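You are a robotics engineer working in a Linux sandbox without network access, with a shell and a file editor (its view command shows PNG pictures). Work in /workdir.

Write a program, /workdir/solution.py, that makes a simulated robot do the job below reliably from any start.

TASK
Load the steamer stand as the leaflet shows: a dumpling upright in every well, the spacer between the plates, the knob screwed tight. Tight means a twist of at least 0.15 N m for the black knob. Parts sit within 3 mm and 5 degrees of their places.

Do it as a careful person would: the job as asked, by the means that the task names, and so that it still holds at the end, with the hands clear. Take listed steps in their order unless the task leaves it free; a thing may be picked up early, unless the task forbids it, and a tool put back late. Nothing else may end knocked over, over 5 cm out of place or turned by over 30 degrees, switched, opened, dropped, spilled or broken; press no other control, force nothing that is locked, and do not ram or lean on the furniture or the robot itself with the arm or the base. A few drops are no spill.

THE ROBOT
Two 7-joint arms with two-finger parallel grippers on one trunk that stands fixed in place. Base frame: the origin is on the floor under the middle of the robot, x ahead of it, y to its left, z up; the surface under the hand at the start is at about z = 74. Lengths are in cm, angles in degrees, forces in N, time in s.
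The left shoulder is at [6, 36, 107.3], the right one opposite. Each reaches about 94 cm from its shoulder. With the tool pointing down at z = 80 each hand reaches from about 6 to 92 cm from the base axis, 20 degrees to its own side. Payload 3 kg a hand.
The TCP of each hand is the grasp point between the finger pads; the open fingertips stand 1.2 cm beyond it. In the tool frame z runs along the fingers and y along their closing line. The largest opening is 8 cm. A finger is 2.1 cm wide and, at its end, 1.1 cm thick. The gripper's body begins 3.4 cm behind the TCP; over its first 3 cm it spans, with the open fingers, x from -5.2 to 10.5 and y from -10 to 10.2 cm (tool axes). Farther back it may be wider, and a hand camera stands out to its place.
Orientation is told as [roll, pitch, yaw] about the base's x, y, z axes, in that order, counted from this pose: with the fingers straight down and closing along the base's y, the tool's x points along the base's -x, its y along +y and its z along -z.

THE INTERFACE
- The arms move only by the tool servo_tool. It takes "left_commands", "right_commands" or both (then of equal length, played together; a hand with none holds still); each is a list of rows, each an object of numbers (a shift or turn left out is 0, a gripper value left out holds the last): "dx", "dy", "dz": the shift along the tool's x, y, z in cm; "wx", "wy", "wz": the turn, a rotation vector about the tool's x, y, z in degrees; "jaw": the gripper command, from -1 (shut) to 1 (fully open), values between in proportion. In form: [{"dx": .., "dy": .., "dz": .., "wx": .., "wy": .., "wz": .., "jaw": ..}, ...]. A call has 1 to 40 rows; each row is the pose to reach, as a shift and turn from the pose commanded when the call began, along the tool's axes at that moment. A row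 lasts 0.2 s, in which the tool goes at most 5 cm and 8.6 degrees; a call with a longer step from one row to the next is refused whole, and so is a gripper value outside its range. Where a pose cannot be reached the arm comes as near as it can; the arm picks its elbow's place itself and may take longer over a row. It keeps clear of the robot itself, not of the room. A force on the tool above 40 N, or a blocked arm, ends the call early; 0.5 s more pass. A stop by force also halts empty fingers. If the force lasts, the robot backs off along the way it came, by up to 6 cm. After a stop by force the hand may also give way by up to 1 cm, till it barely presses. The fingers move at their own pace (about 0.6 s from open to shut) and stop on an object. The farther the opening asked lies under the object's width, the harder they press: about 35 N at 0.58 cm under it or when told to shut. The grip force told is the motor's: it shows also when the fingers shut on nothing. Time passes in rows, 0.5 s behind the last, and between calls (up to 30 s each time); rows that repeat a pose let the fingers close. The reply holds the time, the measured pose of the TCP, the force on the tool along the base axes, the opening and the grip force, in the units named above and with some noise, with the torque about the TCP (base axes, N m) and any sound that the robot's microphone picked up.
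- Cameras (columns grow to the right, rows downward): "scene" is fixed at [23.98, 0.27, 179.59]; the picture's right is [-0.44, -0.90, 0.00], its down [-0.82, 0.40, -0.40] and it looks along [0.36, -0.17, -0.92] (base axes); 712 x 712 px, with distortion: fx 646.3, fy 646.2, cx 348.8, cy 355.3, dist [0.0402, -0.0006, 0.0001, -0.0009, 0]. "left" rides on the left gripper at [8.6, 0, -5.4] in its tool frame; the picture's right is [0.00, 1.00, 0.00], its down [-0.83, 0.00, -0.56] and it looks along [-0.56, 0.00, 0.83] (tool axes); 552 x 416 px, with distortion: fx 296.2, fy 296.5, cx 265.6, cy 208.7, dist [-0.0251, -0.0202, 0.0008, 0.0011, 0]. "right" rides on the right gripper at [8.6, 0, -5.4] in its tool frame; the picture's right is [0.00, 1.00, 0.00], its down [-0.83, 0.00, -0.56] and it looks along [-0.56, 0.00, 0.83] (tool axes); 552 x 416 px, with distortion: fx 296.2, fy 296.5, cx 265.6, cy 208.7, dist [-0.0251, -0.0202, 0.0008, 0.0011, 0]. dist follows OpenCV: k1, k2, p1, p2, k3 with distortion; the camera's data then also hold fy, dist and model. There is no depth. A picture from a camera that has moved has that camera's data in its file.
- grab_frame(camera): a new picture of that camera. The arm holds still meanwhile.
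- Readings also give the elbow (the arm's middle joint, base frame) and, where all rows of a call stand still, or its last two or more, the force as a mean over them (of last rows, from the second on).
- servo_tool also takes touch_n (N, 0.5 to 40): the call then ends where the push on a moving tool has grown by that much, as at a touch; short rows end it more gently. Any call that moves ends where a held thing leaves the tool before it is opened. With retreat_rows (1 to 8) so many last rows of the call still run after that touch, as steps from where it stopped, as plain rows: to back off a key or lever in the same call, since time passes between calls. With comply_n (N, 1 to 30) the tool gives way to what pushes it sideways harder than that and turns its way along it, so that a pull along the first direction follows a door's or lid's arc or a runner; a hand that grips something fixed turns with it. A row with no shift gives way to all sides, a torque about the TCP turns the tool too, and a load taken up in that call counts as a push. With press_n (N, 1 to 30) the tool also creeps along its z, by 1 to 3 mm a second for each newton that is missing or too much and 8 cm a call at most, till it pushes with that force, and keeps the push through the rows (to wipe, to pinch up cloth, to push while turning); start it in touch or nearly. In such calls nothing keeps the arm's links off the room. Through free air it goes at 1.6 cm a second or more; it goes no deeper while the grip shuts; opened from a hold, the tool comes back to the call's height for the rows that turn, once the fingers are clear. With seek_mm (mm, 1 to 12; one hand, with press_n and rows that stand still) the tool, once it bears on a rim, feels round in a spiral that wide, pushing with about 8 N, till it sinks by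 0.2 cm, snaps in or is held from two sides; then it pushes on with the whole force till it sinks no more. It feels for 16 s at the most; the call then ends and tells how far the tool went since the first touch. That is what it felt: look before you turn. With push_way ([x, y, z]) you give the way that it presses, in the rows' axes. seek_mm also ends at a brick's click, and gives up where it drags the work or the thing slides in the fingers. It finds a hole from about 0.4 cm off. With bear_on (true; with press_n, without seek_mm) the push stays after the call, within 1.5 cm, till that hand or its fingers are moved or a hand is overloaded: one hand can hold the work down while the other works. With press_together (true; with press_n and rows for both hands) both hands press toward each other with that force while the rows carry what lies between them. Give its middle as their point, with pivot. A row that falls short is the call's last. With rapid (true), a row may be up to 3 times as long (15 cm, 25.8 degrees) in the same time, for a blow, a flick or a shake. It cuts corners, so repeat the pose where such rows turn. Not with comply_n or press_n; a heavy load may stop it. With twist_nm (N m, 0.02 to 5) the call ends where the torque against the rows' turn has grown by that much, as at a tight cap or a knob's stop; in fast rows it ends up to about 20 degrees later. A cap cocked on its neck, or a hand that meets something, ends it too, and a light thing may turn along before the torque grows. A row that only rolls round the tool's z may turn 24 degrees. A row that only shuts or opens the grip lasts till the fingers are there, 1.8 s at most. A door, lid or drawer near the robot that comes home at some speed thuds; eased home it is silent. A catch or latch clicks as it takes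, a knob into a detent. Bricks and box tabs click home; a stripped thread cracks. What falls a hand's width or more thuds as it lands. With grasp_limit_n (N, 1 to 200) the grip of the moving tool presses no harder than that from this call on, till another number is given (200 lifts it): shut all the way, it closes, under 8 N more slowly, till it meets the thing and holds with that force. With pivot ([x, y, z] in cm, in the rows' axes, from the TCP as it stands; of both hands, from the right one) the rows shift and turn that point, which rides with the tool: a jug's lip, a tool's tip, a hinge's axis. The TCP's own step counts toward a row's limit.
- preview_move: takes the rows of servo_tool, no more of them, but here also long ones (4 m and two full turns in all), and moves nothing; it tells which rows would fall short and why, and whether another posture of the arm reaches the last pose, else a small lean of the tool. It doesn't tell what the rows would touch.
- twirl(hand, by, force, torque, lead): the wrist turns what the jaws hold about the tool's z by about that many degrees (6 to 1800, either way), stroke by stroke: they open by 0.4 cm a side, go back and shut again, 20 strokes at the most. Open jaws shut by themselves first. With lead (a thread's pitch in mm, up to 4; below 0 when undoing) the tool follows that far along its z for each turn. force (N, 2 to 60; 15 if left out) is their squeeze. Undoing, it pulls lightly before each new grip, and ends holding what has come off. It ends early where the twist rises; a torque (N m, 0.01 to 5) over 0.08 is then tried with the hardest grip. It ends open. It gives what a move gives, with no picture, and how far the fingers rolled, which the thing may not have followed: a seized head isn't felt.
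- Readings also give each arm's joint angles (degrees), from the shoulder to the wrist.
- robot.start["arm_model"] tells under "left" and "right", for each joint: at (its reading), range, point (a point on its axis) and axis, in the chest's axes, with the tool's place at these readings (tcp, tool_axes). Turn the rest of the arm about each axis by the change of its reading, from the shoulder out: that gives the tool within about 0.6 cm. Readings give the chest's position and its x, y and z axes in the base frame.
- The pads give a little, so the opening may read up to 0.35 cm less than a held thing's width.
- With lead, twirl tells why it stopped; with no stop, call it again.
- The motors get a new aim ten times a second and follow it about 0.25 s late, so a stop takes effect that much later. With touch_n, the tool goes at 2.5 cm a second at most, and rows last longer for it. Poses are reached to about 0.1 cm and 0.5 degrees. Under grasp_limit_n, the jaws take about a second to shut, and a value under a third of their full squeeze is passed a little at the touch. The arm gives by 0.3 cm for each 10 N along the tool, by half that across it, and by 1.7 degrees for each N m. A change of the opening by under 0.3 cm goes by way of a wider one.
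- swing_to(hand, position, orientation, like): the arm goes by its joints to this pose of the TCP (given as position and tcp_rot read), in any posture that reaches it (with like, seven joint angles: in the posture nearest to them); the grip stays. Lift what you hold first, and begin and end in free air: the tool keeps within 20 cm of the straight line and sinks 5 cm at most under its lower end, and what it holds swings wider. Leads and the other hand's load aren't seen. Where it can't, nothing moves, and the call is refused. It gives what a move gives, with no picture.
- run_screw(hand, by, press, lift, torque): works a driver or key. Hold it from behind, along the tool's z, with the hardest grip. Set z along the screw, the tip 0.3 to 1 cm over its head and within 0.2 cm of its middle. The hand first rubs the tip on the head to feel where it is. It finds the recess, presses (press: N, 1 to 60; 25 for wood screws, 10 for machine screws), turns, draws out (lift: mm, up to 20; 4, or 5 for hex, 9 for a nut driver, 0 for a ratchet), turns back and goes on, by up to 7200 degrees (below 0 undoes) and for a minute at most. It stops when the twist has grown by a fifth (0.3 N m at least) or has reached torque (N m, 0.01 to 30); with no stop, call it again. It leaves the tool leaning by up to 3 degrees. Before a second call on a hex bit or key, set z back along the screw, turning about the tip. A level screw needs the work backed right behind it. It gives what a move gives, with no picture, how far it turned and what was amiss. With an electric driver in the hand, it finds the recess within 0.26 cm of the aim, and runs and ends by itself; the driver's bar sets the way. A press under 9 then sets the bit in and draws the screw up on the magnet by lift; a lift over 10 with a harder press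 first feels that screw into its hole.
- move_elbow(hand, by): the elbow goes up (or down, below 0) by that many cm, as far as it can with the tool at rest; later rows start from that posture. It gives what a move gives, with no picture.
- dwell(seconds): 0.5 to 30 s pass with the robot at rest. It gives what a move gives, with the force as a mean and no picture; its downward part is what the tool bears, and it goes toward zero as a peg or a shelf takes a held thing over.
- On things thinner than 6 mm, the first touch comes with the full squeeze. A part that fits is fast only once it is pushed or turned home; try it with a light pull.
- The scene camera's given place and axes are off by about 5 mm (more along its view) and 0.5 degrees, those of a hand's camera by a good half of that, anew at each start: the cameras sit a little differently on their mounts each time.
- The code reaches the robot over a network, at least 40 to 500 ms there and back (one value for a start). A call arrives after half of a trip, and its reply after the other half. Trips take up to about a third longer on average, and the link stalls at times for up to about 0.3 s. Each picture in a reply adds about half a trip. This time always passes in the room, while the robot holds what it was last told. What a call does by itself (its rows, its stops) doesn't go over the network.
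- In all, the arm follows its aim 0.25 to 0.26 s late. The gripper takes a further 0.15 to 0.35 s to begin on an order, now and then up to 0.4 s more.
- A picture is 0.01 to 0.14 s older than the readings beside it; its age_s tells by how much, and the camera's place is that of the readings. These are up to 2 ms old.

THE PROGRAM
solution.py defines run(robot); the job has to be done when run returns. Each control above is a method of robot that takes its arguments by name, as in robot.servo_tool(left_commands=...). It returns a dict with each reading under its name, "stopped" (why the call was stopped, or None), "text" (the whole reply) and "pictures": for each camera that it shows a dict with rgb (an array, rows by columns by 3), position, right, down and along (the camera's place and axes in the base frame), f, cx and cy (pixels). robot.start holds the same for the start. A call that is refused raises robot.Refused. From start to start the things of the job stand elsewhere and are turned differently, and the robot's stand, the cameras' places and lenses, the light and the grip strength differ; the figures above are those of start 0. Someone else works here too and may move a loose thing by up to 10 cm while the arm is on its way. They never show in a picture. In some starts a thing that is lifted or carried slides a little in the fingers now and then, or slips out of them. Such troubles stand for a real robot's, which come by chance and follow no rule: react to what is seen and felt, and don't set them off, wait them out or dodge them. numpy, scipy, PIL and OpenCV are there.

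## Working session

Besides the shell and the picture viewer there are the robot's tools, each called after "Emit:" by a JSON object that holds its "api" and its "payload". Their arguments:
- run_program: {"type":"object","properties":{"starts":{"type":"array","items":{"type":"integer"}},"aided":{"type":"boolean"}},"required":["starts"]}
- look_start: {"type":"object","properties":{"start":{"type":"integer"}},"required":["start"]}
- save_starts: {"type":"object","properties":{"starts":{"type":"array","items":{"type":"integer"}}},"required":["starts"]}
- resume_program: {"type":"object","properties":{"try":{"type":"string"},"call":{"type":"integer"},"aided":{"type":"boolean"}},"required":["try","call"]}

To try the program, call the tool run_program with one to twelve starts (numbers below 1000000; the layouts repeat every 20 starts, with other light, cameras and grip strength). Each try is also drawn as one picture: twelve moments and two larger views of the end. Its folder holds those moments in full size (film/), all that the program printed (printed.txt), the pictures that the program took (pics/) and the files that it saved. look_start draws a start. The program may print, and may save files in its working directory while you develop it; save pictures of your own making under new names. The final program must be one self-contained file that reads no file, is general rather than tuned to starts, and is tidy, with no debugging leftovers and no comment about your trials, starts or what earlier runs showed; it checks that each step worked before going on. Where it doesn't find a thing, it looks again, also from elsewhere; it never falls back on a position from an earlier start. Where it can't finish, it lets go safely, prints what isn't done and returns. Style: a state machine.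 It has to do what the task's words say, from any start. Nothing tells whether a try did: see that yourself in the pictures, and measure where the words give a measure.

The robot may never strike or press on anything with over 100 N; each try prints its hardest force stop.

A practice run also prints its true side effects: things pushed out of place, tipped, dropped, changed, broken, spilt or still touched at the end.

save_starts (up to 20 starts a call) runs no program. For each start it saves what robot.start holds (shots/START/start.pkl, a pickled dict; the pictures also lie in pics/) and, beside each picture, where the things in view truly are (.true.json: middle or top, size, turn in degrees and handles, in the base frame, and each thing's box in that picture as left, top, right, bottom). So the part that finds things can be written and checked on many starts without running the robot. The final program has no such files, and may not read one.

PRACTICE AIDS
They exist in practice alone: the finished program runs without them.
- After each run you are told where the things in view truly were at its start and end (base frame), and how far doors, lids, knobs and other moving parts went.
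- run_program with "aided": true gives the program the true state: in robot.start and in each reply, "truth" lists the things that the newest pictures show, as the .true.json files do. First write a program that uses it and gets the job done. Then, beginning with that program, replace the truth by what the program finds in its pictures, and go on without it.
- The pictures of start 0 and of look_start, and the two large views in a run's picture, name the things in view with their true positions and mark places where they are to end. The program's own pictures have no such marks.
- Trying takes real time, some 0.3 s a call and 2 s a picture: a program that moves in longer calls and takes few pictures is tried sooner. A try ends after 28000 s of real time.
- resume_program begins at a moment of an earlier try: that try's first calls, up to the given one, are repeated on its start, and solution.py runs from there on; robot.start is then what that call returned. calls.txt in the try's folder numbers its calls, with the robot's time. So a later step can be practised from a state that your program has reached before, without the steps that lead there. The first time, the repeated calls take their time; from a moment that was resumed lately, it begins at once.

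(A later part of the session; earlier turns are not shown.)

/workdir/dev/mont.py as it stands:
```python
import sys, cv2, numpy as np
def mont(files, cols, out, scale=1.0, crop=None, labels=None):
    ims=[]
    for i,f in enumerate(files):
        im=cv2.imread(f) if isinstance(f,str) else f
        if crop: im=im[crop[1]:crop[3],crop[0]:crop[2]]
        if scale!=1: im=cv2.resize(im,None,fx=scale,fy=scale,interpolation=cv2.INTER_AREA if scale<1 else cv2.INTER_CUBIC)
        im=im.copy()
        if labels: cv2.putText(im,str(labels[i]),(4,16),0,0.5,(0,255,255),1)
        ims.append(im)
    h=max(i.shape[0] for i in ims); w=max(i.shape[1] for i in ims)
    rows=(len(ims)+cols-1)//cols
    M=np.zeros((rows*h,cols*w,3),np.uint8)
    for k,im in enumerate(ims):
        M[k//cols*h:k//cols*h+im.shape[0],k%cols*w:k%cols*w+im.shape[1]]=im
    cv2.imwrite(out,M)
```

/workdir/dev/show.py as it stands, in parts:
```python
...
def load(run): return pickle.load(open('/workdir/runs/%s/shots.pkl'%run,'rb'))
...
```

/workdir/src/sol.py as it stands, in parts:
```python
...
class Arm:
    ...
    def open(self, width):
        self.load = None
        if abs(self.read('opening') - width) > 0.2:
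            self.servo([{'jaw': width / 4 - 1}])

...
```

Emit:
{"api": "run_program", "payload": {"starts": [108,109,110,111,112,113,114,115,116,117,118,119], "aided": false}}

```text
start 108: the program ran to its end; ended at 876 s after 418 calls; force stops 0; side effects: none; picture: runs/035_start108/film.png
truly, at the start (base frame, cm): steamer stand middle [67.0, -4.9, 81.4], turned 162.0 degrees; steamer plate middle [79.5, 14.0, 76.8], turned -90.0 degrees; rice dumpling middle [61.1, -19.2, 76.9], turned -36.0 degrees; rice dumpling middle [60.0, -28.5, 76.9], turned -53.0 degrees; rice dumpling middle [60.0, -38.0, 76.9], turned -16.0 degrees; steamer plate middle [63.0, 24.0, 76.8], turned -90.0 degrees; rice dumpling middle [70.0, -19.0, 76.9], turned -90.0 degrees; rice dumpling middle [69.6, -29.5, 76.9], turned -20.0 degrees; rice dumpling middle [70.0, -38.0, 76.9], turned -16.0 degrees; brass spacer middle [79.4, -19.9, 76.1], turned -31.0 degrees; black knob middle [80.4, 29.3, 76.4], turned 171.0 degrees; brown board middle [71.0, -3.0, 74.5], turned -90.0 degrees
truly, at the end (base frame, cm): steamer stand middle [67.6, -4.6, 81.4], turned 163.0 degrees; steamer plate middle [67.6, -4.6, 84.8], turned -61.0 degrees; rice dumpling middle [63.6, -6.7, 79.5], turned 117.0 degrees; rice dumpling middle [71.5, -2.4, 85.3], turned -9.0 degrees; steamer plate middle [67.6, -4.7, 79.0], turned 118.0 degrees; rice dumpling middle [63.7, -2.1, 85.3], turned 5.0 degrees; rice dumpling middle [67.6, -9.2, 85.3], turned 30.0 degrees; black knob middle [67.6, -4.6, 88.0], turned -169.0 degrees; orange t-shirt middle [63.8, 56.2, 77.8]; blue plastic basin middle [74.5, 55.7, 76.5], turned -90.0 degrees; checked towel middle [84.3, 56.5,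 76.9]
dumplings: the right hand did not get through: stopped in row 5 (right hand): the force on the tool changed by as much as was asked; the commanded pose now lies on the row's line, as far along as the tool got
spacer: the spacer slipped out of the fingers
The steamer stand is loaded and its knob is tight.

start 109: the program ran to its end; ended at 1000 s after 526 calls; force stops 0; side effects: none; picture: runs/035_start109/film.png
truly, at the start (base frame, cm): steamer stand middle [61.0, 12.0, 81.4], turned -90.0 degrees; steamer plate middle [74.5, 29.0, 76.8], turned -90.0 degrees; rice dumpling middle [55.0, -4.0, 76.9], turned -90.0 degrees; rice dumpling middle [55.0, -13.5, 76.9], turned -53.0 degrees; rice dumpling middle [57.0, -24.7, 76.9], turned 108.0 degrees; steamer plate middle [58.0, 39.0, 76.8], turned -90.0 degrees; rice dumpling middle [65.0, -4.0, 76.9], turned -90.0 degrees; rice dumpling middle [65.0, -13.5, 76.9], turned -53.0 degrees; rice dumpling middle [65.0, -23.0, 76.9], turned -16.0 degrees; brass spacer middle [77.0, -4.0, 76.1], turned -90.0 degrees; black knob middle [78.6, 41.2, 76.4], turned 174.0 degrees; brown board middle [66.0, 12.0, 74.5], turned -90.0 degrees
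truly, at the end (base frame, cm): steamer stand middle [61.5, 11.3, 81.4], turned -107.0 degrees; steamer plate middle [61.5, 11.3, 84.8], turned -65.0 degrees; rice dumpling middle [57.4, 9.3, 79.5], turned 60.0 degrees; rice dumpling middle [57.8, 14.0, 85.3], turned -8.0 degrees; rice dumpling middle [65.6, 13.3, 85.3], turned 162.0 degrees; steamer plate middle [61.5, 11.2, 79.0], turned -5.0 degrees; rice dumpling middle [65.2, 8.6, 79.5], turned -123.0 degrees; rice dumpling middle [61.1, 6.8, 85.3], turned 8.0 degrees; black knob middle [61.5, 11.3, 88.0], turned -106.0 degrees; orange t-shirt middle [58.8, 71.2, 77.8]; blue plastic basin middle [69.5, 70.7, 76.5], turned -90.0 degrees; checked towel middle [79.3, 71.5, 76.9]
dumplings: the dumpling slipped out of the fingers
dumplings: the dumpling does not stand upright
dumplings: the dumpling slipped out of the fingers
The steamer stand is loaded and its knob is tight.

start 110: the program ran to its end; ended at 1334 s after 636 calls; force stops 0; side effects: none; picture: runs/035_start110/film.png
truly, at the start (base frame, cm): steamer stand middle [51.0, 2.0, 81.4], turned -90.0 degrees; steamer plate middle [64.5, 19.0, 76.8], turned -90.0 degrees; rice dumpling middle [45.0, -14.0, 76.9], turned -90.0 degrees; rice dumpling middle [45.0, -23.5, 76.9], turned -53.0 degrees; rice dumpling middle [46.6, -33.1, 76.9], turned -119.0 degrees; steamer plate middle [48.0, 29.0, 76.8], turned -90.0 degrees; rice dumpling middle [56.5, -15.7, 76.9], turned 70.0 degrees; rice dumpling middle [55.0, -23.5, 76.9], turned -53.0 degrees; rice dumpling middle [55.0, -33.0, 76.9], turned -16.0 degrees; brass spacer middle [68.4, -14.4, 76.1], turned 86.0 degrees; black knob middle [67.0, 37.0, 76.4], turned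 -90.0 degrees; brown board middle [56.0, 2.0, 74.5], turned -90.0 degrees; steamer stand leaflet middle [86.5, -14.4, 87.3], turned -95.0 degrees
truly, at the end (base frame, cm): steamer plate middle [52.6, 2.8, 84.8], turned -54.0 degrees; rice dumpling middle [52.3, 7.3, 79.5], turned -50.0 degrees; rice dumpling middle [56.4, 5.5, 85.3], turned -32.0 degrees; rice dumpling middle [53.0, -1.7, 85.3], turned -21.0 degrees; steamer plate middle [52.6, 2.8, 79.0], turned 125.0 degrees; rice dumpling middle [48.9, 0.0, 79.5], turned -12.0 degrees; rice dumpling middle [48.3, 4.6, 85.3], turned 10.0 degrees; black knob middle [52.5, 2.8, 88.0], turned 173.0 degrees; orange t-shirt middle [48.8, 61.2, 77.8]; blue plastic basin middle [59.5, 60.7, 76.5], turned -90.0 degrees; checked towel middle [69.3, 61.5, 76.9]
dumplings: the dumpling slipped out of the fingers
make_room: the stand slipped out of the fingers
dumplings: the dumpling does not stand upright
dumplings: the dumpling does not stand upright
The steamer stand is loaded and its knob is tight.

start 111: the program ran to its end; ended at 677 s after 354 calls; force stops 0; side effects: none; picture: runs/035_start111/film.png
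truly, at the start (base frame, cm): steamer stand middle [56.0, 2.0, 81.4], turned -90.0 degrees; steamer plate middle [69.5, 19.0, 76.8], turned -90.0 degrees; rice dumpling middle [49.2, -15.2, 76.9], turned -36.0 degrees; rice dumpling middle [50.0, -23.5, 76.9], turned -53.0 degrees; rice dumpling middle [50.0, -33.0, 76.9], turned -16.0 degrees; steamer plate middle [53.0, 29.0, 76.8], turned -90.0 degrees; rice dumpling middle [61.8, -14.3, 76.9], turned -148.0 degrees; rice dumpling middle [60.0, -23.5, 76.9], turned -53.0 degrees; rice dumpling middle [61.1, -34.1, 76.9], turned 79.0 degrees; brass spacer middle [72.0, -14.0, 76.1], turned -90.0 degrees; black knob middle [71.8, 38.7, 76.4], turned -136.0 degrees; brown board middle [61.0, 2.0, 74.5], turned -90.0 degrees; steamer stand leaflet middle [91.4, -17.5, 87.3], turned -87.0 degrees
truly, at the end (base frame, cm): steamer stand middle [55.6, 2.2, 81.4], turned -95.0 degrees; steamer plate middle [55.6, 2.2, 84.8], turned -58.0 degrees; rice dumpling middle [51.7, -0.2, 79.5], turned 131.0 degrees; rice dumpling middle [51.5, 4.4, 85.3], turned -83.0 degrees; rice dumpling middle [55.7, -2.3, 85.3], turned -2.0 degrees; steamer plate middle [55.6, 2.2, 79.0], turned 2.0 degrees; rice dumpling middle [55.3, 6.9, 79.5], turned -82.0 degrees; rice dumpling middle [59.7, 0.2, 79.5], turned -58.0 degrees; rice dumpling middle [59.4, 4.8, 85.3], turned 78.0 degrees; brass spacer middle [55.6, 2.2, 81.9], turned -86.0 degrees; black knob middle [55.6, 2.2, 88.0], turned 177.0 degrees; orange t-shirt middle [53.8, 61.2, 77.8]; blue plastic basin middle [64.5, 60.7, 76.5], turned -90.0 degrees; checked towel middle [74.3, 61.5, 76.9]
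The steamer stand is loaded and its knob is tight.

start 112: the program ran to its end; ended at 692 s after 348 calls; force stops 0; side effects: none; picture: runs/035_start112/film.png
truly, at the start (base frame, cm): steamer stand middle [59.5, 2.2, 81.4], turned -77.0 degrees; steamer plate middle [74.5, 19.0, 76.8], turned -90.0 degrees; rice dumpling middle [55.0, -14.0, 76.9], turned -90.0 degrees; rice dumpling middle [55.0, -23.5, 76.9], turned -53.0 degrees; rice dumpling middle [55.0, -33.0, 76.9], turned -16.0 degrees; steamer plate middle [58.0, 29.0, 76.8], turned -90.0 degrees; rice dumpling middle [65.0, -12.2, 76.9], turned -44.0 degrees; rice dumpling middle [65.0, -23.5, 76.9], turned -53.0 degrees; rice dumpling middle [65.0, -33.0, 76.9], turned -16.0 degrees; brass spacer middle [77.0, -14.0, 76.1], turned -90.0 degrees; black knob middle [77.0, 37.0, 76.4], turned -90.0 degrees; brown board middle [66.0, 2.0, 74.5], turned -90.0 degrees
truly, at the end (base frame, cm): steamer plate middle [59.8, 2.6, 84.8], turned -60.0 degrees; rice dumpling middle [56.0, 0.2, 79.5], turned 66.0 degrees; rice dumpling middle [59.9, -2.0, 85.3], turned -3.0 degrees; steamer plate middle [59.8, 2.6, 79.0], turned 0.0 degrees; rice dumpling middle [55.9, 4.9, 85.3], turned -92.0 degrees; rice dumpling middle [63.8, 4.9, 85.3], turned -19.0 degrees; black knob middle [59.8, 2.6, 88.0], turned -121.0 degrees; orange t-shirt middle [58.8, 61.2, 77.8]; blue plastic basin middle [69.5, 60.7, 76.5], turned -90.0 degrees
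The steamer stand is loaded and its knob is tight.

start 113: the program ran to its end; ended at 974 s after 426 calls; force stops 0; side effects: none; picture: runs/035_start113/film.png
truly, at the start (base frame, cm): steamer stand middle [56.0, -3.0, 81.4], turned -90.0 degrees; steamer plate middle [69.5, 14.0, 76.8], turned -90.0 degrees; rice dumpling middle [50.0, -19.0, 76.9], turned -90.0 degrees; rice dumpling middle [50.0, -28.5, 76.9], turned -53.0 degrees; rice dumpling middle [48.8, -35.8, 76.9], turned -30.0 degrees; steamer plate middle [53.0, 24.0, 76.8], turned -90.0 degrees; rice dumpling middle [60.0, -19.0, 76.9], turned -90.0 degrees; rice dumpling middle [61.4, -27.3, 76.9], turned 96.0 degrees; rice dumpling middle [59.9, -36.4, 76.9], turned -129.0 degrees; brass spacer middle [70.5, -20.7, 76.1], turned 106.0 degrees; black knob middle [71.9, 26.1, 76.4], turned 128.0 degrees; brown board middle [61.0, -3.0, 74.5], turned -90.0 degrees
truly, at the end (base frame, cm): steamer plate middle [56.0, -3.4, 84.8], turned -177.0 degrees; rice dumpling middle [52.1, -5.9, 79.5], turned 11.0 degrees; rice dumpling middle [51.9, -1.2, 85.3], turned -86.0 degrees; rice dumpling middle [56.3, -7.9, 85.3], turned 28.0 degrees; steamer plate middle [56.0, -3.4, 79.0], turned 3.0 degrees; rice dumpling middle [59.9, -0.9, 85.3], turned -117.0 degrees; black knob middle [56.0, -3.3, 88.0], turned -157.0 degrees; orange t-shirt middle [53.9, 56.2, 77.8]; blue plastic basin middle [64.5, 55.7, 76.5], turned -90.0 degrees
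dumplings: the right hand did not get through: stopped in row 5 (right hand): the force on the tool changed by as much as was asked; the commanded pose now lies on the row's line, as far along as the tool got
dumplings: the dumpling slipped out of the fingers
The steamer stand is loaded and its knob is tight.

start 114: the program ran to its end; ended at 819 s after 381 calls; force stops 0; side effects: none; picture: runs/035_start114/film.png
truly, at the start (base frame, cm): steamer stand middle [55.2, 11.9, 81.4], turned -90.0 degrees; steamer plate middle [68.7, 28.9, 76.8], turned -90.0 degrees; rice dumpling middle [49.2, -4.1, 76.9], turned -90.0 degrees; rice dumpling middle [49.2, -13.6, 76.9], turned -53.0 degrees; rice dumpling middle [48.0, -20.9, 76.9], turned -89.0 degrees; steamer plate middle [51.3, 37.3, 76.8], turned 90.0 degrees; rice dumpling middle [58.0, -2.5, 76.9], turned 69.0 degrees; rice dumpling middle [57.7, -15.3, 76.9], turned 29.0 degrees; rice dumpling middle [57.3, -21.9, 76.9], turned 121.0 degrees; brass spacer middle [71.2, -4.1, 76.1], turned -90.0 degrees; black knob middle [71.2, 46.9, 76.4], turned -90.0 degrees; brown board middle [60.2, 11.9, 74.5], turned -90.0 degrees; steamer stand leaflet middle [93.8, -8.8, 87.3], turned -90.0 degrees
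truly, at the end (base frame, cm): steamer stand middle [55.8, 11.4, 81.4], turned -91.0 degrees; steamer plate middle [55.8, 11.3, 84.8], turned -169.0 degrees; rice dumpling middle [52.4, 8.2, 79.5], turned -173.0 degrees; rice dumpling middle [56.6, 6.8, 85.3], turned -62.0 degrees; steamer plate middle [55.8, 11.4, 79.0], turned 133.0 degrees; rice dumpling middle [54.8, 15.9, 79.5], turned 123.0 degrees; rice dumpling middle [51.4, 12.9, 85.3], turned -19.0 degrees; rice dumpling middle [59.3, 14.4, 85.3], turned 116.0 degrees; black knob middle [55.8, 11.4, 88.0], turned -158.0 degrees; orange t-shirt middle [53.9, 71.2, 77.8]; blue plastic basin middle [64.5, 70.7, 76.5], turned -90.0 degrees; checked towel middle [74.3, 71.5, 76.9]
upper_plate: the plate has moved
The steamer stand is loaded and its knob is tight.

start 115: the program ran to its end; ended at 759 s after 377 calls; force stops 0; side effects: none; picture: runs/035_start115/film.png
truly, at the start (base frame, cm): steamer stand middle [56.0, 7.0, 81.4], turned -90.0 degrees; steamer plate middle [69.5, 24.0, 76.8], turned -90.0 degrees; rice dumpling middle [50.0, -9.0, 76.9], turned -90.0 degrees; rice dumpling middle [48.6, -18.8, 76.9], turned 132.0 degrees; rice dumpling middle [49.7, -26.3, 76.9], turned 81.0 degrees; steamer plate middle [53.0, 34.0, 76.8], turned -90.0 degrees; rice dumpling middle [58.6, -7.6, 76.9], turned -112.0 degrees; rice dumpling middle [60.0, -18.5, 76.9], turned -53.0 degrees; rice dumpling middle [60.0, -28.0, 76.9], turned -16.0 degrees; brass spacer middle [72.0, -9.0, 76.1], turned -90.0 degrees; black knob middle [71.6, 40.9, 76.4], turned 152.0 degrees; brown board middle [61.0, 7.0, 74.5], turned -90.0 degrees; steamer stand leaflet middle [94.6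, -14.0, 87.3], turned -83.0 degrees
truly, at the end (base frame, cm): steamer plate middle [55.3, 7.1, 84.8], turned -50.0 degrees; rice dumpling middle [51.9, 4.1, 79.5], turned 79.0 degrees; rice dumpling middle [51.0, 8.7, 85.3], turned 83.0 degrees; rice dumpling middle [56.1, 2.6, 85.3], turned 104.0 degrees; steamer plate middle [55.3, 7.1, 79.0], turned 11.0 degrees; rice dumpling middle [58.9, 10.0, 85.3], turned -15.0 degrees; black knob middle [55.3, 7.0, 88.0], turned 141.0 degrees; orange t-shirt middle [53.8, 66.2, 77.8]; blue plastic basin middle [64.5, 65.7, 76.5], turned -90.0 degrees; checked towel middle [74.3, 66.5, 76.9]
The steamer stand is loaded and its knob is tight.

start 116: the program ran to its end; ended at 678 s after 373 calls; force stops 0; side effects: none; picture: runs/035_start116/film.png
truly, at the start (base frame, cm): steamer stand middle [61.0, 7.0, 81.4], turned -90.0 degrees; steamer plate middle [74.5, 24.0, 76.8], turned -90.0 degrees; rice dumpling middle [55.0, -9.0, 76.9], turned -90.0 degrees; rice dumpling middle [55.0, -18.5, 76.9], turned -53.0 degrees; rice dumpling middle [54.8, -25.8, 76.9], turned 146.0 degrees; steamer plate middle [58.0, 34.0, 76.8], turned -90.0 degrees; rice dumpling middle [65.0, -9.0, 76.9], turned -90.0 degrees; rice dumpling middle [65.0, -18.5, 76.9], turned -53.0 degrees; rice dumpling middle [65.0, -28.0, 76.9], turned -16.0 degrees; brass spacer middle [76.1, -8.5, 76.1], turned 13.0 degrees; black knob middle [77.7, 35.9, 76.4], turned -65.0 degrees; brown board middle [66.0, 7.0, 74.5], turned -90.0 degrees; steamer stand leaflet middle [97.0, -12.2, 87.3], turned -86.0 degrees
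truly, at the end (base frame, cm): steamer stand middle [61.4, 7.3, 81.4], turned -95.0 degrees; steamer plate middle [61.5, 7.3, 84.8], turned -58.0 degrees; rice dumpling middle [57.5, 4.9, 79.5], turned 74.0 degrees; rice dumpling middle [57.4, 9.5, 85.3], turned -86.0 degrees; rice dumpling middle [61.6, 2.7, 85.3], turned 164.0 degrees; steamer plate middle [61.4, 7.3, 79.0], turned 2.0 degrees; rice dumpling middle [65.6, 5.3, 79.5], turned -110.0 degrees; rice dumpling middle [65.4, 9.8, 85.3], turned -22.0 degrees; black knob middle [61.4, 7.3, 88.0], turned 8.0 degrees; orange t-shirt middle [58.8, 66.2, 77.8]; blue plastic basin middle [69.5, 65.7, 76.5], turned -90.0 degrees; checked towel middle [79.3, 66.5, 76.9]
The steamer stand is loaded and its knob is tight.

start 117: the program ran to its end; ended at 688 s after 375 calls; force stops 0; side effects: none; picture: runs/035_start117/film.png
truly, at the start (base frame, cm): steamer stand middle [65.9, -3.3, 81.4], turned -90.0 degrees; steamer plate middle [79.4, 13.6, 76.8], turned -90.0 degrees; rice dumpling middle [58.9, -17.8, 76.9], turned 29.0 degrees; rice dumpling middle [58.8, -28.6, 76.9], turned -67.0 degrees; rice dumpling middle [59.8, -38.3, 76.9], turned -16.0 degrees; steamer plate middle [62.9, 23.7, 76.8], turned -90.0 degrees; rice dumpling middle [70.2, -18.3, 76.9], turned 6.0 degrees; rice dumpling middle [69.8, -28.8, 76.9], turned -53.0 degrees; rice dumpling middle [68.7, -40.0, 76.9], turned -105.0 degrees; brass spacer middle [81.9, -19.4, 76.1], turned -90.0 degrees; black knob middle [82.3, 28.8, 76.4], turned -105.0 degrees; brown board middle [70.9, -3.3, 74.5], turned -90.0 degrees
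truly, at the end (base frame, cm): steamer stand middle [66.2, -3.1, 81.4], turned -96.0 degrees; steamer plate middle [66.2, -3.2, 84.8], turned -67.0 degrees; rice dumpling middle [62.0, -4.9, 79.5], turned -176.0 degrees; rice dumpling middle [62.5, -0.3, 85.3], turned -120.0 degrees; rice dumpling middle [65.7, -7.7, 85.3], turned -8.0 degrees; steamer plate middle [66.2, -3.2, 79.0], turned -127.0 degrees; rice dumpling middle [70.0, -5.9, 79.5], turned -110.0 degrees; rice dumpling middle [70.3, -1.3, 85.3], turned -108.0 degrees; black knob middle [66.2, -3.1, 88.0], turned -72.0 degrees; orange t-shirt middle [63.8, 56.2, 77.8]; blue plastic basin middle [74.5, 55.7, 76.5], turned -90.0 degrees; checked towel middle [84.3, 56.5, 76.9]
The steamer stand is loaded and its knob is tight.

start 118: the program ran to its end; ended at 705 s after 368 calls; force stops 0; side effects: none; picture: runs/035_start118/film.png
truly, at the start (base frame, cm): steamer stand middle [61.0, -3.0, 81.4], turned -90.0 degrees; steamer plate middle [74.5, 14.0, 76.8], turned -90.0 degrees; rice dumpling middle [55.6, -19.9, 76.9], turned 44.0 degrees; rice dumpling middle [55.0, -28.5, 76.9], turned -53.0 degrees; rice dumpling middle [55.0, -38.0, 76.9], turned -16.0 degrees; steamer plate middle [58.0, 24.0, 76.8], turned -90.0 degrees; rice dumpling middle [65.0, -19.0, 76.9], turned -90.0 degrees; rice dumpling middle [65.0, -28.5, 76.9], turned -53.0 degrees; rice dumpling middle [65.1, -35.8, 76.9], turned -56.0 degrees; brass spacer middle [75.2, -18.7, 76.1], turned 10.0 degrees; black knob middle [75.8, 28.9, 76.4], turned -2.0 degrees; brown board middle [66.0, -3.0, 74.5], turned -90.0 degrees
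truly, at the end (base frame, cm): steamer plate middle [60.8, -2.8, 84.8], turned -60.0 degrees; rice dumpling middle [56.9, -5.1, 79.5], turned -155.0 degrees; rice dumpling middle [56.8, -0.5, 85.3], turned -88.0 degrees; rice dumpling middle [64.8, -0.4, 85.3], turned -15.0 degrees; steamer plate middle [60.9, -2.8, 79.0], turned 0.0 degrees; rice dumpling middle [60.8, -7.3, 85.3], turned -41.0 degrees; black knob middle [60.8, -2.8, 88.0], turned 83.0 degrees; orange t-shirt middle [58.8, 56.2, 77.8]; blue plastic basin middle [69.5, 55.7, 76.5], turned -90.0 degrees; checked towel middle [79.3, 56.5, 76.9]
The steamer stand is loaded and its knob is tight.

start 119: the program ran to its end; ended at 794 s after 411 calls; force stops 0; side effects: none; picture: runs/035_start119/film.png
truly, at the start (base frame, cm): steamer stand middle [61.0, 7.0, 81.4], turned -90.0 degrees; steamer plate middle [74.5, 24.0, 76.8], turned -90.0 degrees; rice dumpling middle [55.0, -9.0, 76.9], turned -90.0 degrees; rice dumpling middle [55.0, -18.5, 76.9], turned -53.0 degrees; rice dumpling middle [55.0, -28.0, 76.9], turned -16.0 degrees; steamer plate middle [58.0, 34.0, 76.8], turned -90.0 degrees; rice dumpling middle [65.0, -9.0, 76.9], turned -90.0 degrees; rice dumpling middle [65.0, -18.5, 76.9], turned -53.0 degrees; rice dumpling middle [64.2, -26.1, 76.9], turned -139.0 degrees; brass spacer middle [75.0, -7.7, 76.1], turned -75.0 degrees; black knob middle [77.0, 42.0, 76.4], turned -90.0 degrees; brown board middle [66.0, 7.0, 74.5], turned -90.0 degrees
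truly, at the end (base frame, cm): steamer plate middle [60.7, 6.7, 84.8], turned -56.0 degrees; rice dumpling middle [57.0, 4.1, 79.5], turned 74.0 degrees; rice dumpling middle [56.7, 8.8, 85.3], turned -84.0 degrees; rice dumpling middle [64.5, 9.3, 85.3], turned -58.0 degrees; steamer plate middle [60.8, 6.6, 79.0], turned 4.0 degrees; rice dumpling middle [61.0, 2.2, 85.3], turned -129.0 degrees; black knob middle [60.7, 6.7, 88.0], turned -125.0 degrees; orange t-shirt middle [58.9, 66.2, 77.8]; blue plastic basin middle [69.5, 65.7, 76.5], turned -90.0 degrees; checked towel middle [79.3, 66.5, 76.9]
dumplings: the dumpling slipped out of the fingers
The steamer stand is loaded and its knob is tight.
```

```bash
cd /workdir; ls runs | grep 035; ls runs/035_start108 runs/035_start108/film; cmp solution.py src/sol.py && echo same; python - <<'E'
import cv2
im=cv2.imread('/workdir/runs/035_start108/film.png'); print(im.shape)
E
head -5 runs/035_start108/calls.txt | cut -c1-300; grep -n -i "torque\|twist" runs/035_start108/calls.txt | tail -4 | cut -c1-400
```

```text
035_start108
035_start109
035_start110
035_start111
035_start112
035_start113
035_start114
035_start115
035_start116
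035_start117
035_start118
035_start119
runs/035_start108:
calls.txt
film
film.png
pics
printed.txt
solution.py

runs/035_start108/film:
00_0s.png
01_42s.png
02_70s.png
03_108s.png
04_160s.png
05_206s.png
06_290s.png
07_365s.png
08_513s.png
09_706s.png
10_785s.png
11_876s.png
same
(1000, 1280, 3)
1 2.1 s servo_tool
2 3.5 s servo_tool
3 5.5 s servo_tool
4 5.8 s grab_frame
5 8.0 s servo_tool
```

View /workdir/runs/035_start110/film.png

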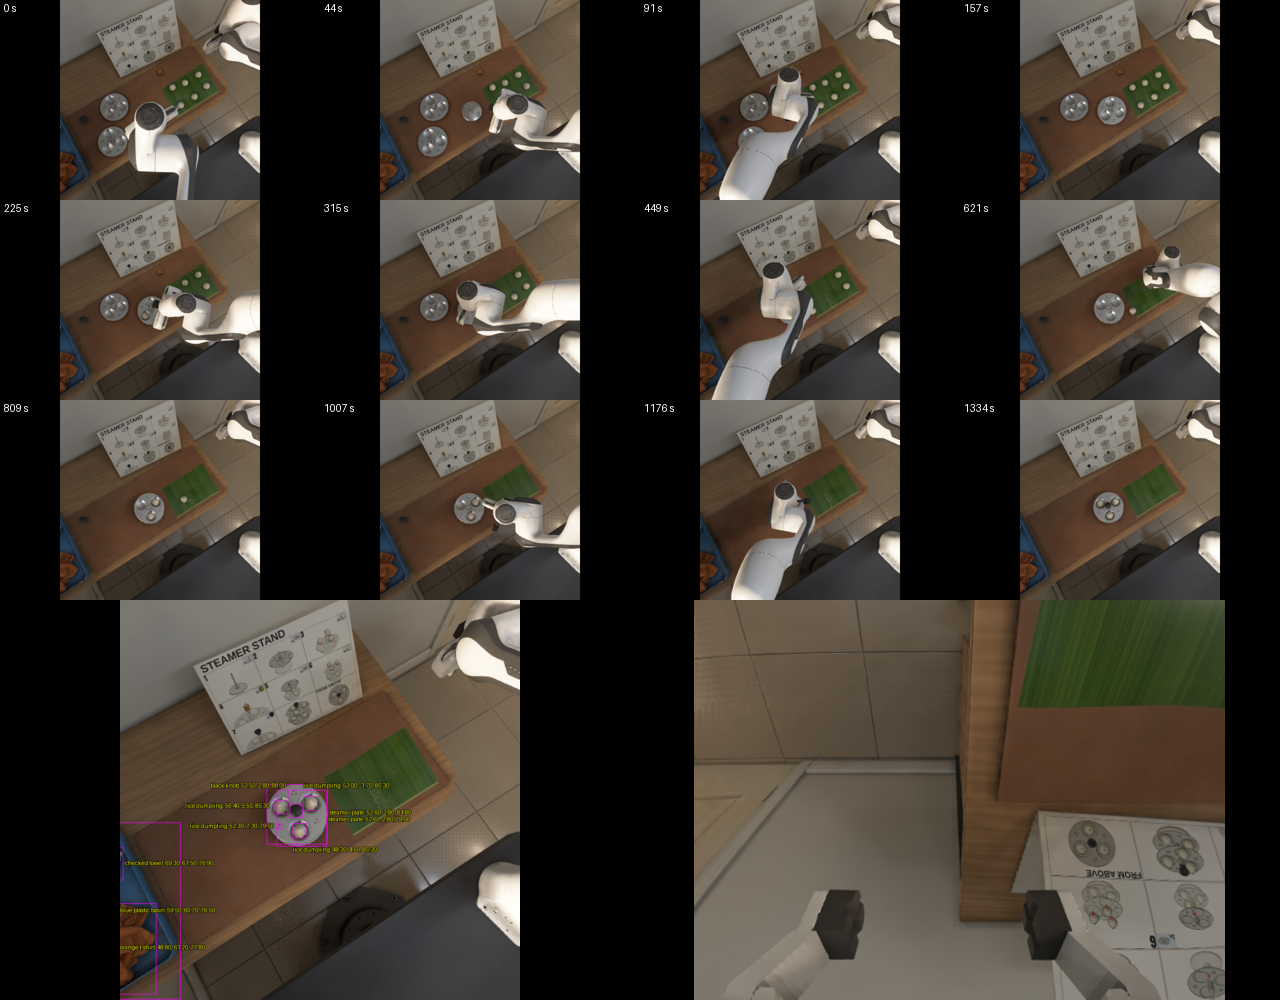

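```bash
cd /workdir/dev; cat > chk.py <<'E'
import sys,numpy as np
def wrap(a,p): return (a+p/2)%p-p/2
# start: upper(x,y,yaw), lower(x,y,yaw), upper dumplings, lower dumplings, knob
def check(n,up,lo,du,dl,k):
    def off(p,d):
        return min(np.hypot(d[0]-p[0]-4.6*np.cos(np.radians(p[2]+90+120*i)),d[1]-p[1]-4.6*np.sin(np.radians(p[2]+90+120*i))) for i in range(3))
    print(n,'stagger err %+.0f'%wrap(up[2]-lo[2]-60,120),'upper',['%.2f'%off(up,d) for d in du],'lower',['%.2f'%off(lo,d) for d in dl],'knob %.2f'%np.hypot(k[0]-up[0],k[1]-up[1]))
if __name__=='__main__':
    check(108,(67.6,-4.6,-61),(67.6,-4.7,118),[(71.5,-2.4),(63.7,-2.1),(67.6,-9.2)],[(63.6,-6.7)],(67.6,-4.6))
    check(109,(61.5,11.3,-65),(61.5,11.2,-5),[(57.8,14),(65.6,13.3),(61.1,6.8)],[(57.4,9.3),(65.2,8.6)],(61.5,11.3))
    check(110,(52.6,2.8,-54),(52.6,2.8,125),[(56.4,5.5),(53,-1.7),(48.3,4.6)],[(52.3,7.3),(48.9,0)],(52.5,2.8))
    check(111,(55.6,2.2,-58),(55.6,2.2,2),[(51.5,4.4),(55.7,-2.3),(59.4,4.8)],[(51.7,-.2),(55.3,6.9),(59.7,.2)],(55.6,2.2))
    check(112,(59.8,2.6,-60),(59.8,2.6,0),[(59.9,-2),(55.9,4.9),(63.8,4.9)],[(56,.2)],(59.8,2.6))
    check(113,(56,-3.4,-177),(56,-3.4,3),[(51.9,-1.2),(56.3,-7.9),(59.9,-.9)],[(52.1,-5.9)],(56,-3.3))
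    check(114,(55.8,11.3,-169),(55.8,11.4,133),[(56.6,6.8),(51.4,12.9),(59.3,14.4)],[(52.4,8.2),(54.8,15.9)],(55.8,11.4))
    check(115,(55.3,7.1,-50),(55.3,7.1,11),[(51,8.7),(56.1,2.6),(58.9,10)],[(51.9,4.1)],(55.3,7))
    check(116,(61.5,7.3,-58),(61.4,7.3,2),[(57.4,9.5),(61.6,2.7),(65.4,9.8)],[(57.5,4.9),(65.6,5.3)],(61.4,7.3))
    check(117,(66.2,-3.2,-67),(66.2,-3.2,-127),[(62.5,-.3),(65.7,-7.7),(70.3,-1.3)],[(62,-4.9),(70,-5.9)],(66.2,-3.1))
    check(118,(60.8,-2.8,-60),(60.9,-2.8,0),[(56.8,-.5),(64.8,-.4),(60.8,-7.3)],[(56.9,-5.1)],(60.8,-2.8))
    check(119,(60.7,6.7,-56),(60.8,6.6,4),[(56.7,8.8),(64.5,9.3),(61,2.2)],[(57,4.1)],(60.7,6.7))
E
python chk.py; cat > ends.py <<'E'
import sys,glob,cv2,numpy as np
from mont import mont
ims=[];labs=[]
for r in sorted(glob.glob('/workdir/runs/'+sys.argv[1])):
    f=sorted(glob.glob(r+'/pics/*.png'))[-1]; ims.append(cv2.imread(f)); labs.append(r.split('/')[-1]+' '+f.split('/')[-1])
mont(ims,4,'a.png',0.75,labels=labs)
E
python ends.py '035_*'
```

```text
108 stagger err +1 upper ['0.13', '0.14', '0.08'] lower ['0.17'] knob 0.00
109 stagger err +0 upper ['0.09', '0.09', '0.08'] lower ['0.08', '0.08'] knob 0.00
110 stagger err +1 upper ['0.08', '0.11', '0.12'] lower ['0.13', '0.18'] knob 0.10
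111 stagger err +0 upper ['0.06', '0.11', '0.19'] lower ['0.04', '0.17', '0.16'] knob 0.00
112 stagger err +0 upper ['0.10', '0.08', '0.02'] lower ['0.21'] knob 0.00
113 stagger err +0 upper ['0.11', '0.11', '0.04'] lower ['0.04'] knob 0.10
114 stagger err -2 upper ['0.08', '0.11', '0.09'] lower ['0.07', '0.04'] knob 0.10
115 stagger err -1 upper ['0.03', '0.03', '0.10'] lower ['0.07'] knob 0.10
116 stagger err +0 upper ['0.06', '0.06', '0.06'] lower ['0.04', '0.21'] knob 0.10
117 stagger err +0 upper ['0.13', '0.09', '0.17'] lower ['0.10', '0.14'] knob 0.10
118 stagger err +0 upper ['0.02', '0.10', '0.10'] lower ['0.02'] knob 0.00
119 stagger err +0 upper ['0.16', '0.03', '0.09'] lower ['0.07'] knob 0.00
```

View /workdir/dev/a.png

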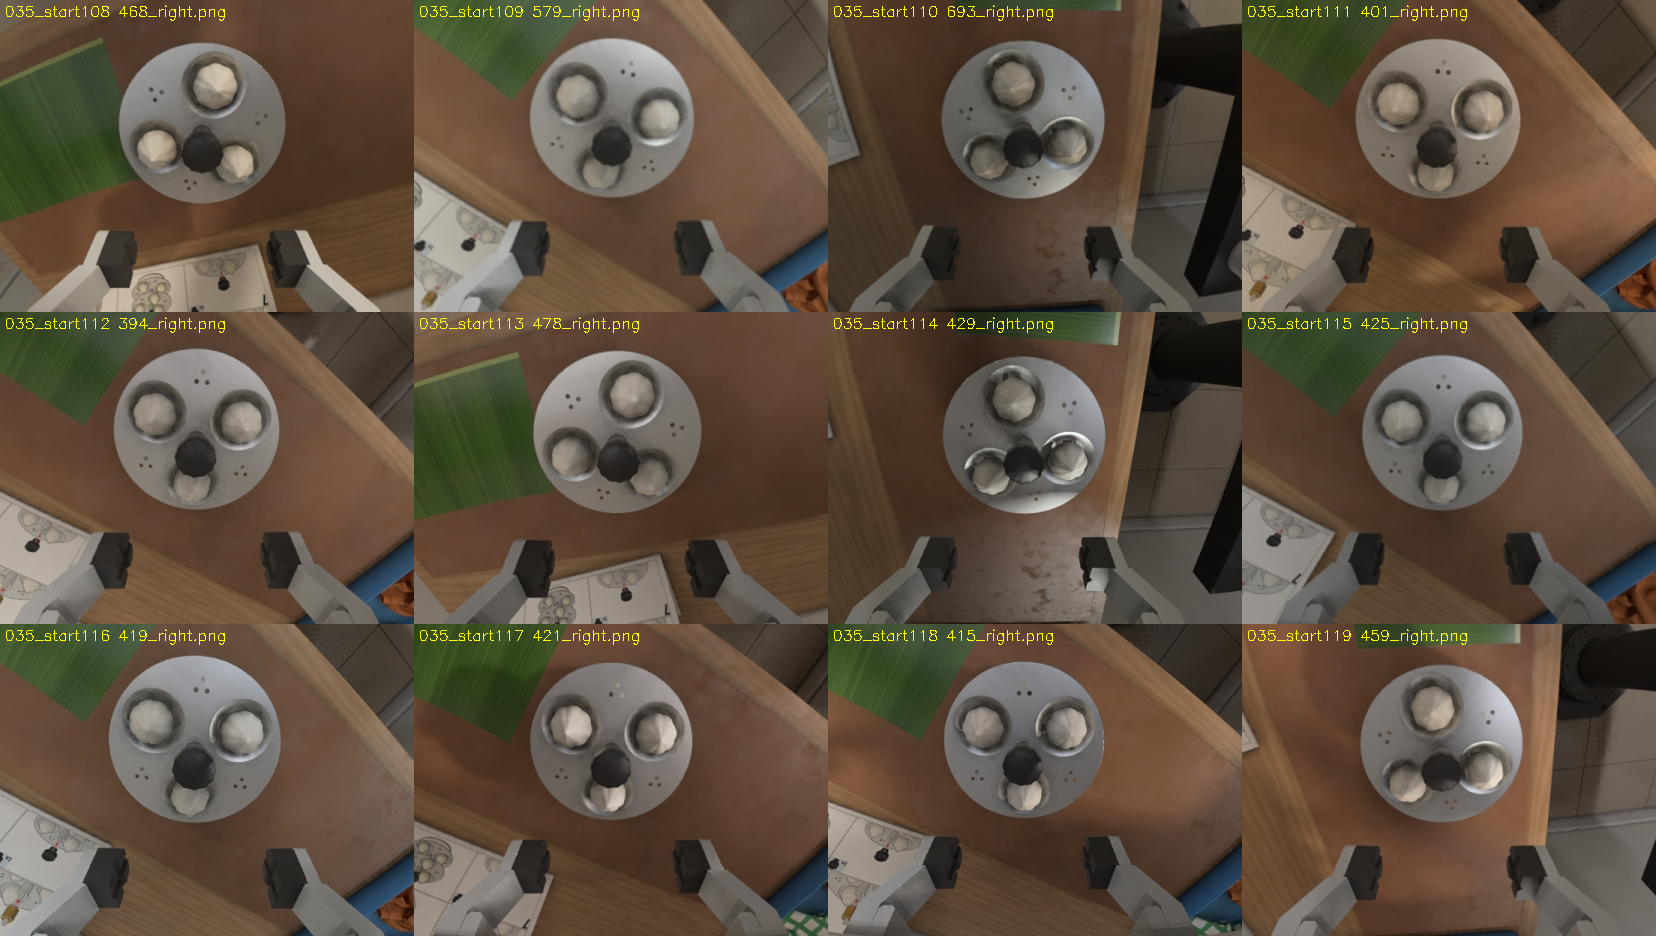

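```bash
cd /workdir/dev; cat > lower.py <<'E'
import sys,glob,cv2,json,numpy as np
from mont import mont
def pics(r):
    out=[]
    for f in sorted(glob.glob(r+'/pics/*.png')):
        if 'scene' in f or '/000_' in f: continue
        j=json.load(open(f[:-4]+'.json')); out.append((f,np.array(j['position']),np.array(j['along'])))
    return out
if __name__=='__main__':
    ims=[];labs=[]
    for r in sorted(glob.glob('/workdir/runs/'+sys.argv[1])):
        P=pics(r); w=[i for i,(f,p,a) in enumerate(P) if abs(a[2]+0.654)<0.02 and 98<p[2]<101.5]
        i=w[-1]
        k=[k for k in range(i) if abs(P[k][2][2]+0.912)<0.02 and 100<P[k][1][2]<104][-1]
        ims.append(cv2.imread(P[k][0])); labs.append(r.split('/')[-1]+' '+P[k][0].split('/')[-1])
    mont(ims,4,'a.png',0.75,labels=labs)
E
python lower.py '035_*'; python - <<'E'
import sys; sys.path.insert(0,'/workdir/dev')
from lower import *
ims=[];labs=[]
for n in (108,113):
    P=pics('/workdir/runs/035_start%d'%n)
    s=[i for i in range(6,len(P)) if P[i][1][2]>116 and P[i-1][1][2]<116][0]
    for k in (s-2,s-1,s+1):
        ims.append(cv2.imread(P[k][0])); labs.append('%d %s'%(n,P[k][0].split('/')[-1])); print(n,P[k][0].split('/')[-1],P[k][1],P[k][2])
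mont(ims,3,'b.png',1.0,labels=labs)
E
```

```text
108 159_right.png [ 55.31 -24.05  99.96] [ 0.2427 -0.2187 -0.9452]
108 161_right.png [ 54.91 -23.57  89.64] [ 0.2466 -0.2225 -0.9432]
108 171_right.png [ 56.5  -25.93 119.8 ] [ 0.4106 -0.0041 -0.9118]
113 132_right.png [ 43.98 -22.24  99.85] [ 0.2775  0.1778 -0.9441]
113 134_right.png [ 44.12 -22.55  89.5 ] [ 0.2799  0.1669 -0.9454]
113 144_right.png [ 45.64 -25.87 119.79] [ 0.4107 -0.0037 -0.9117]
```

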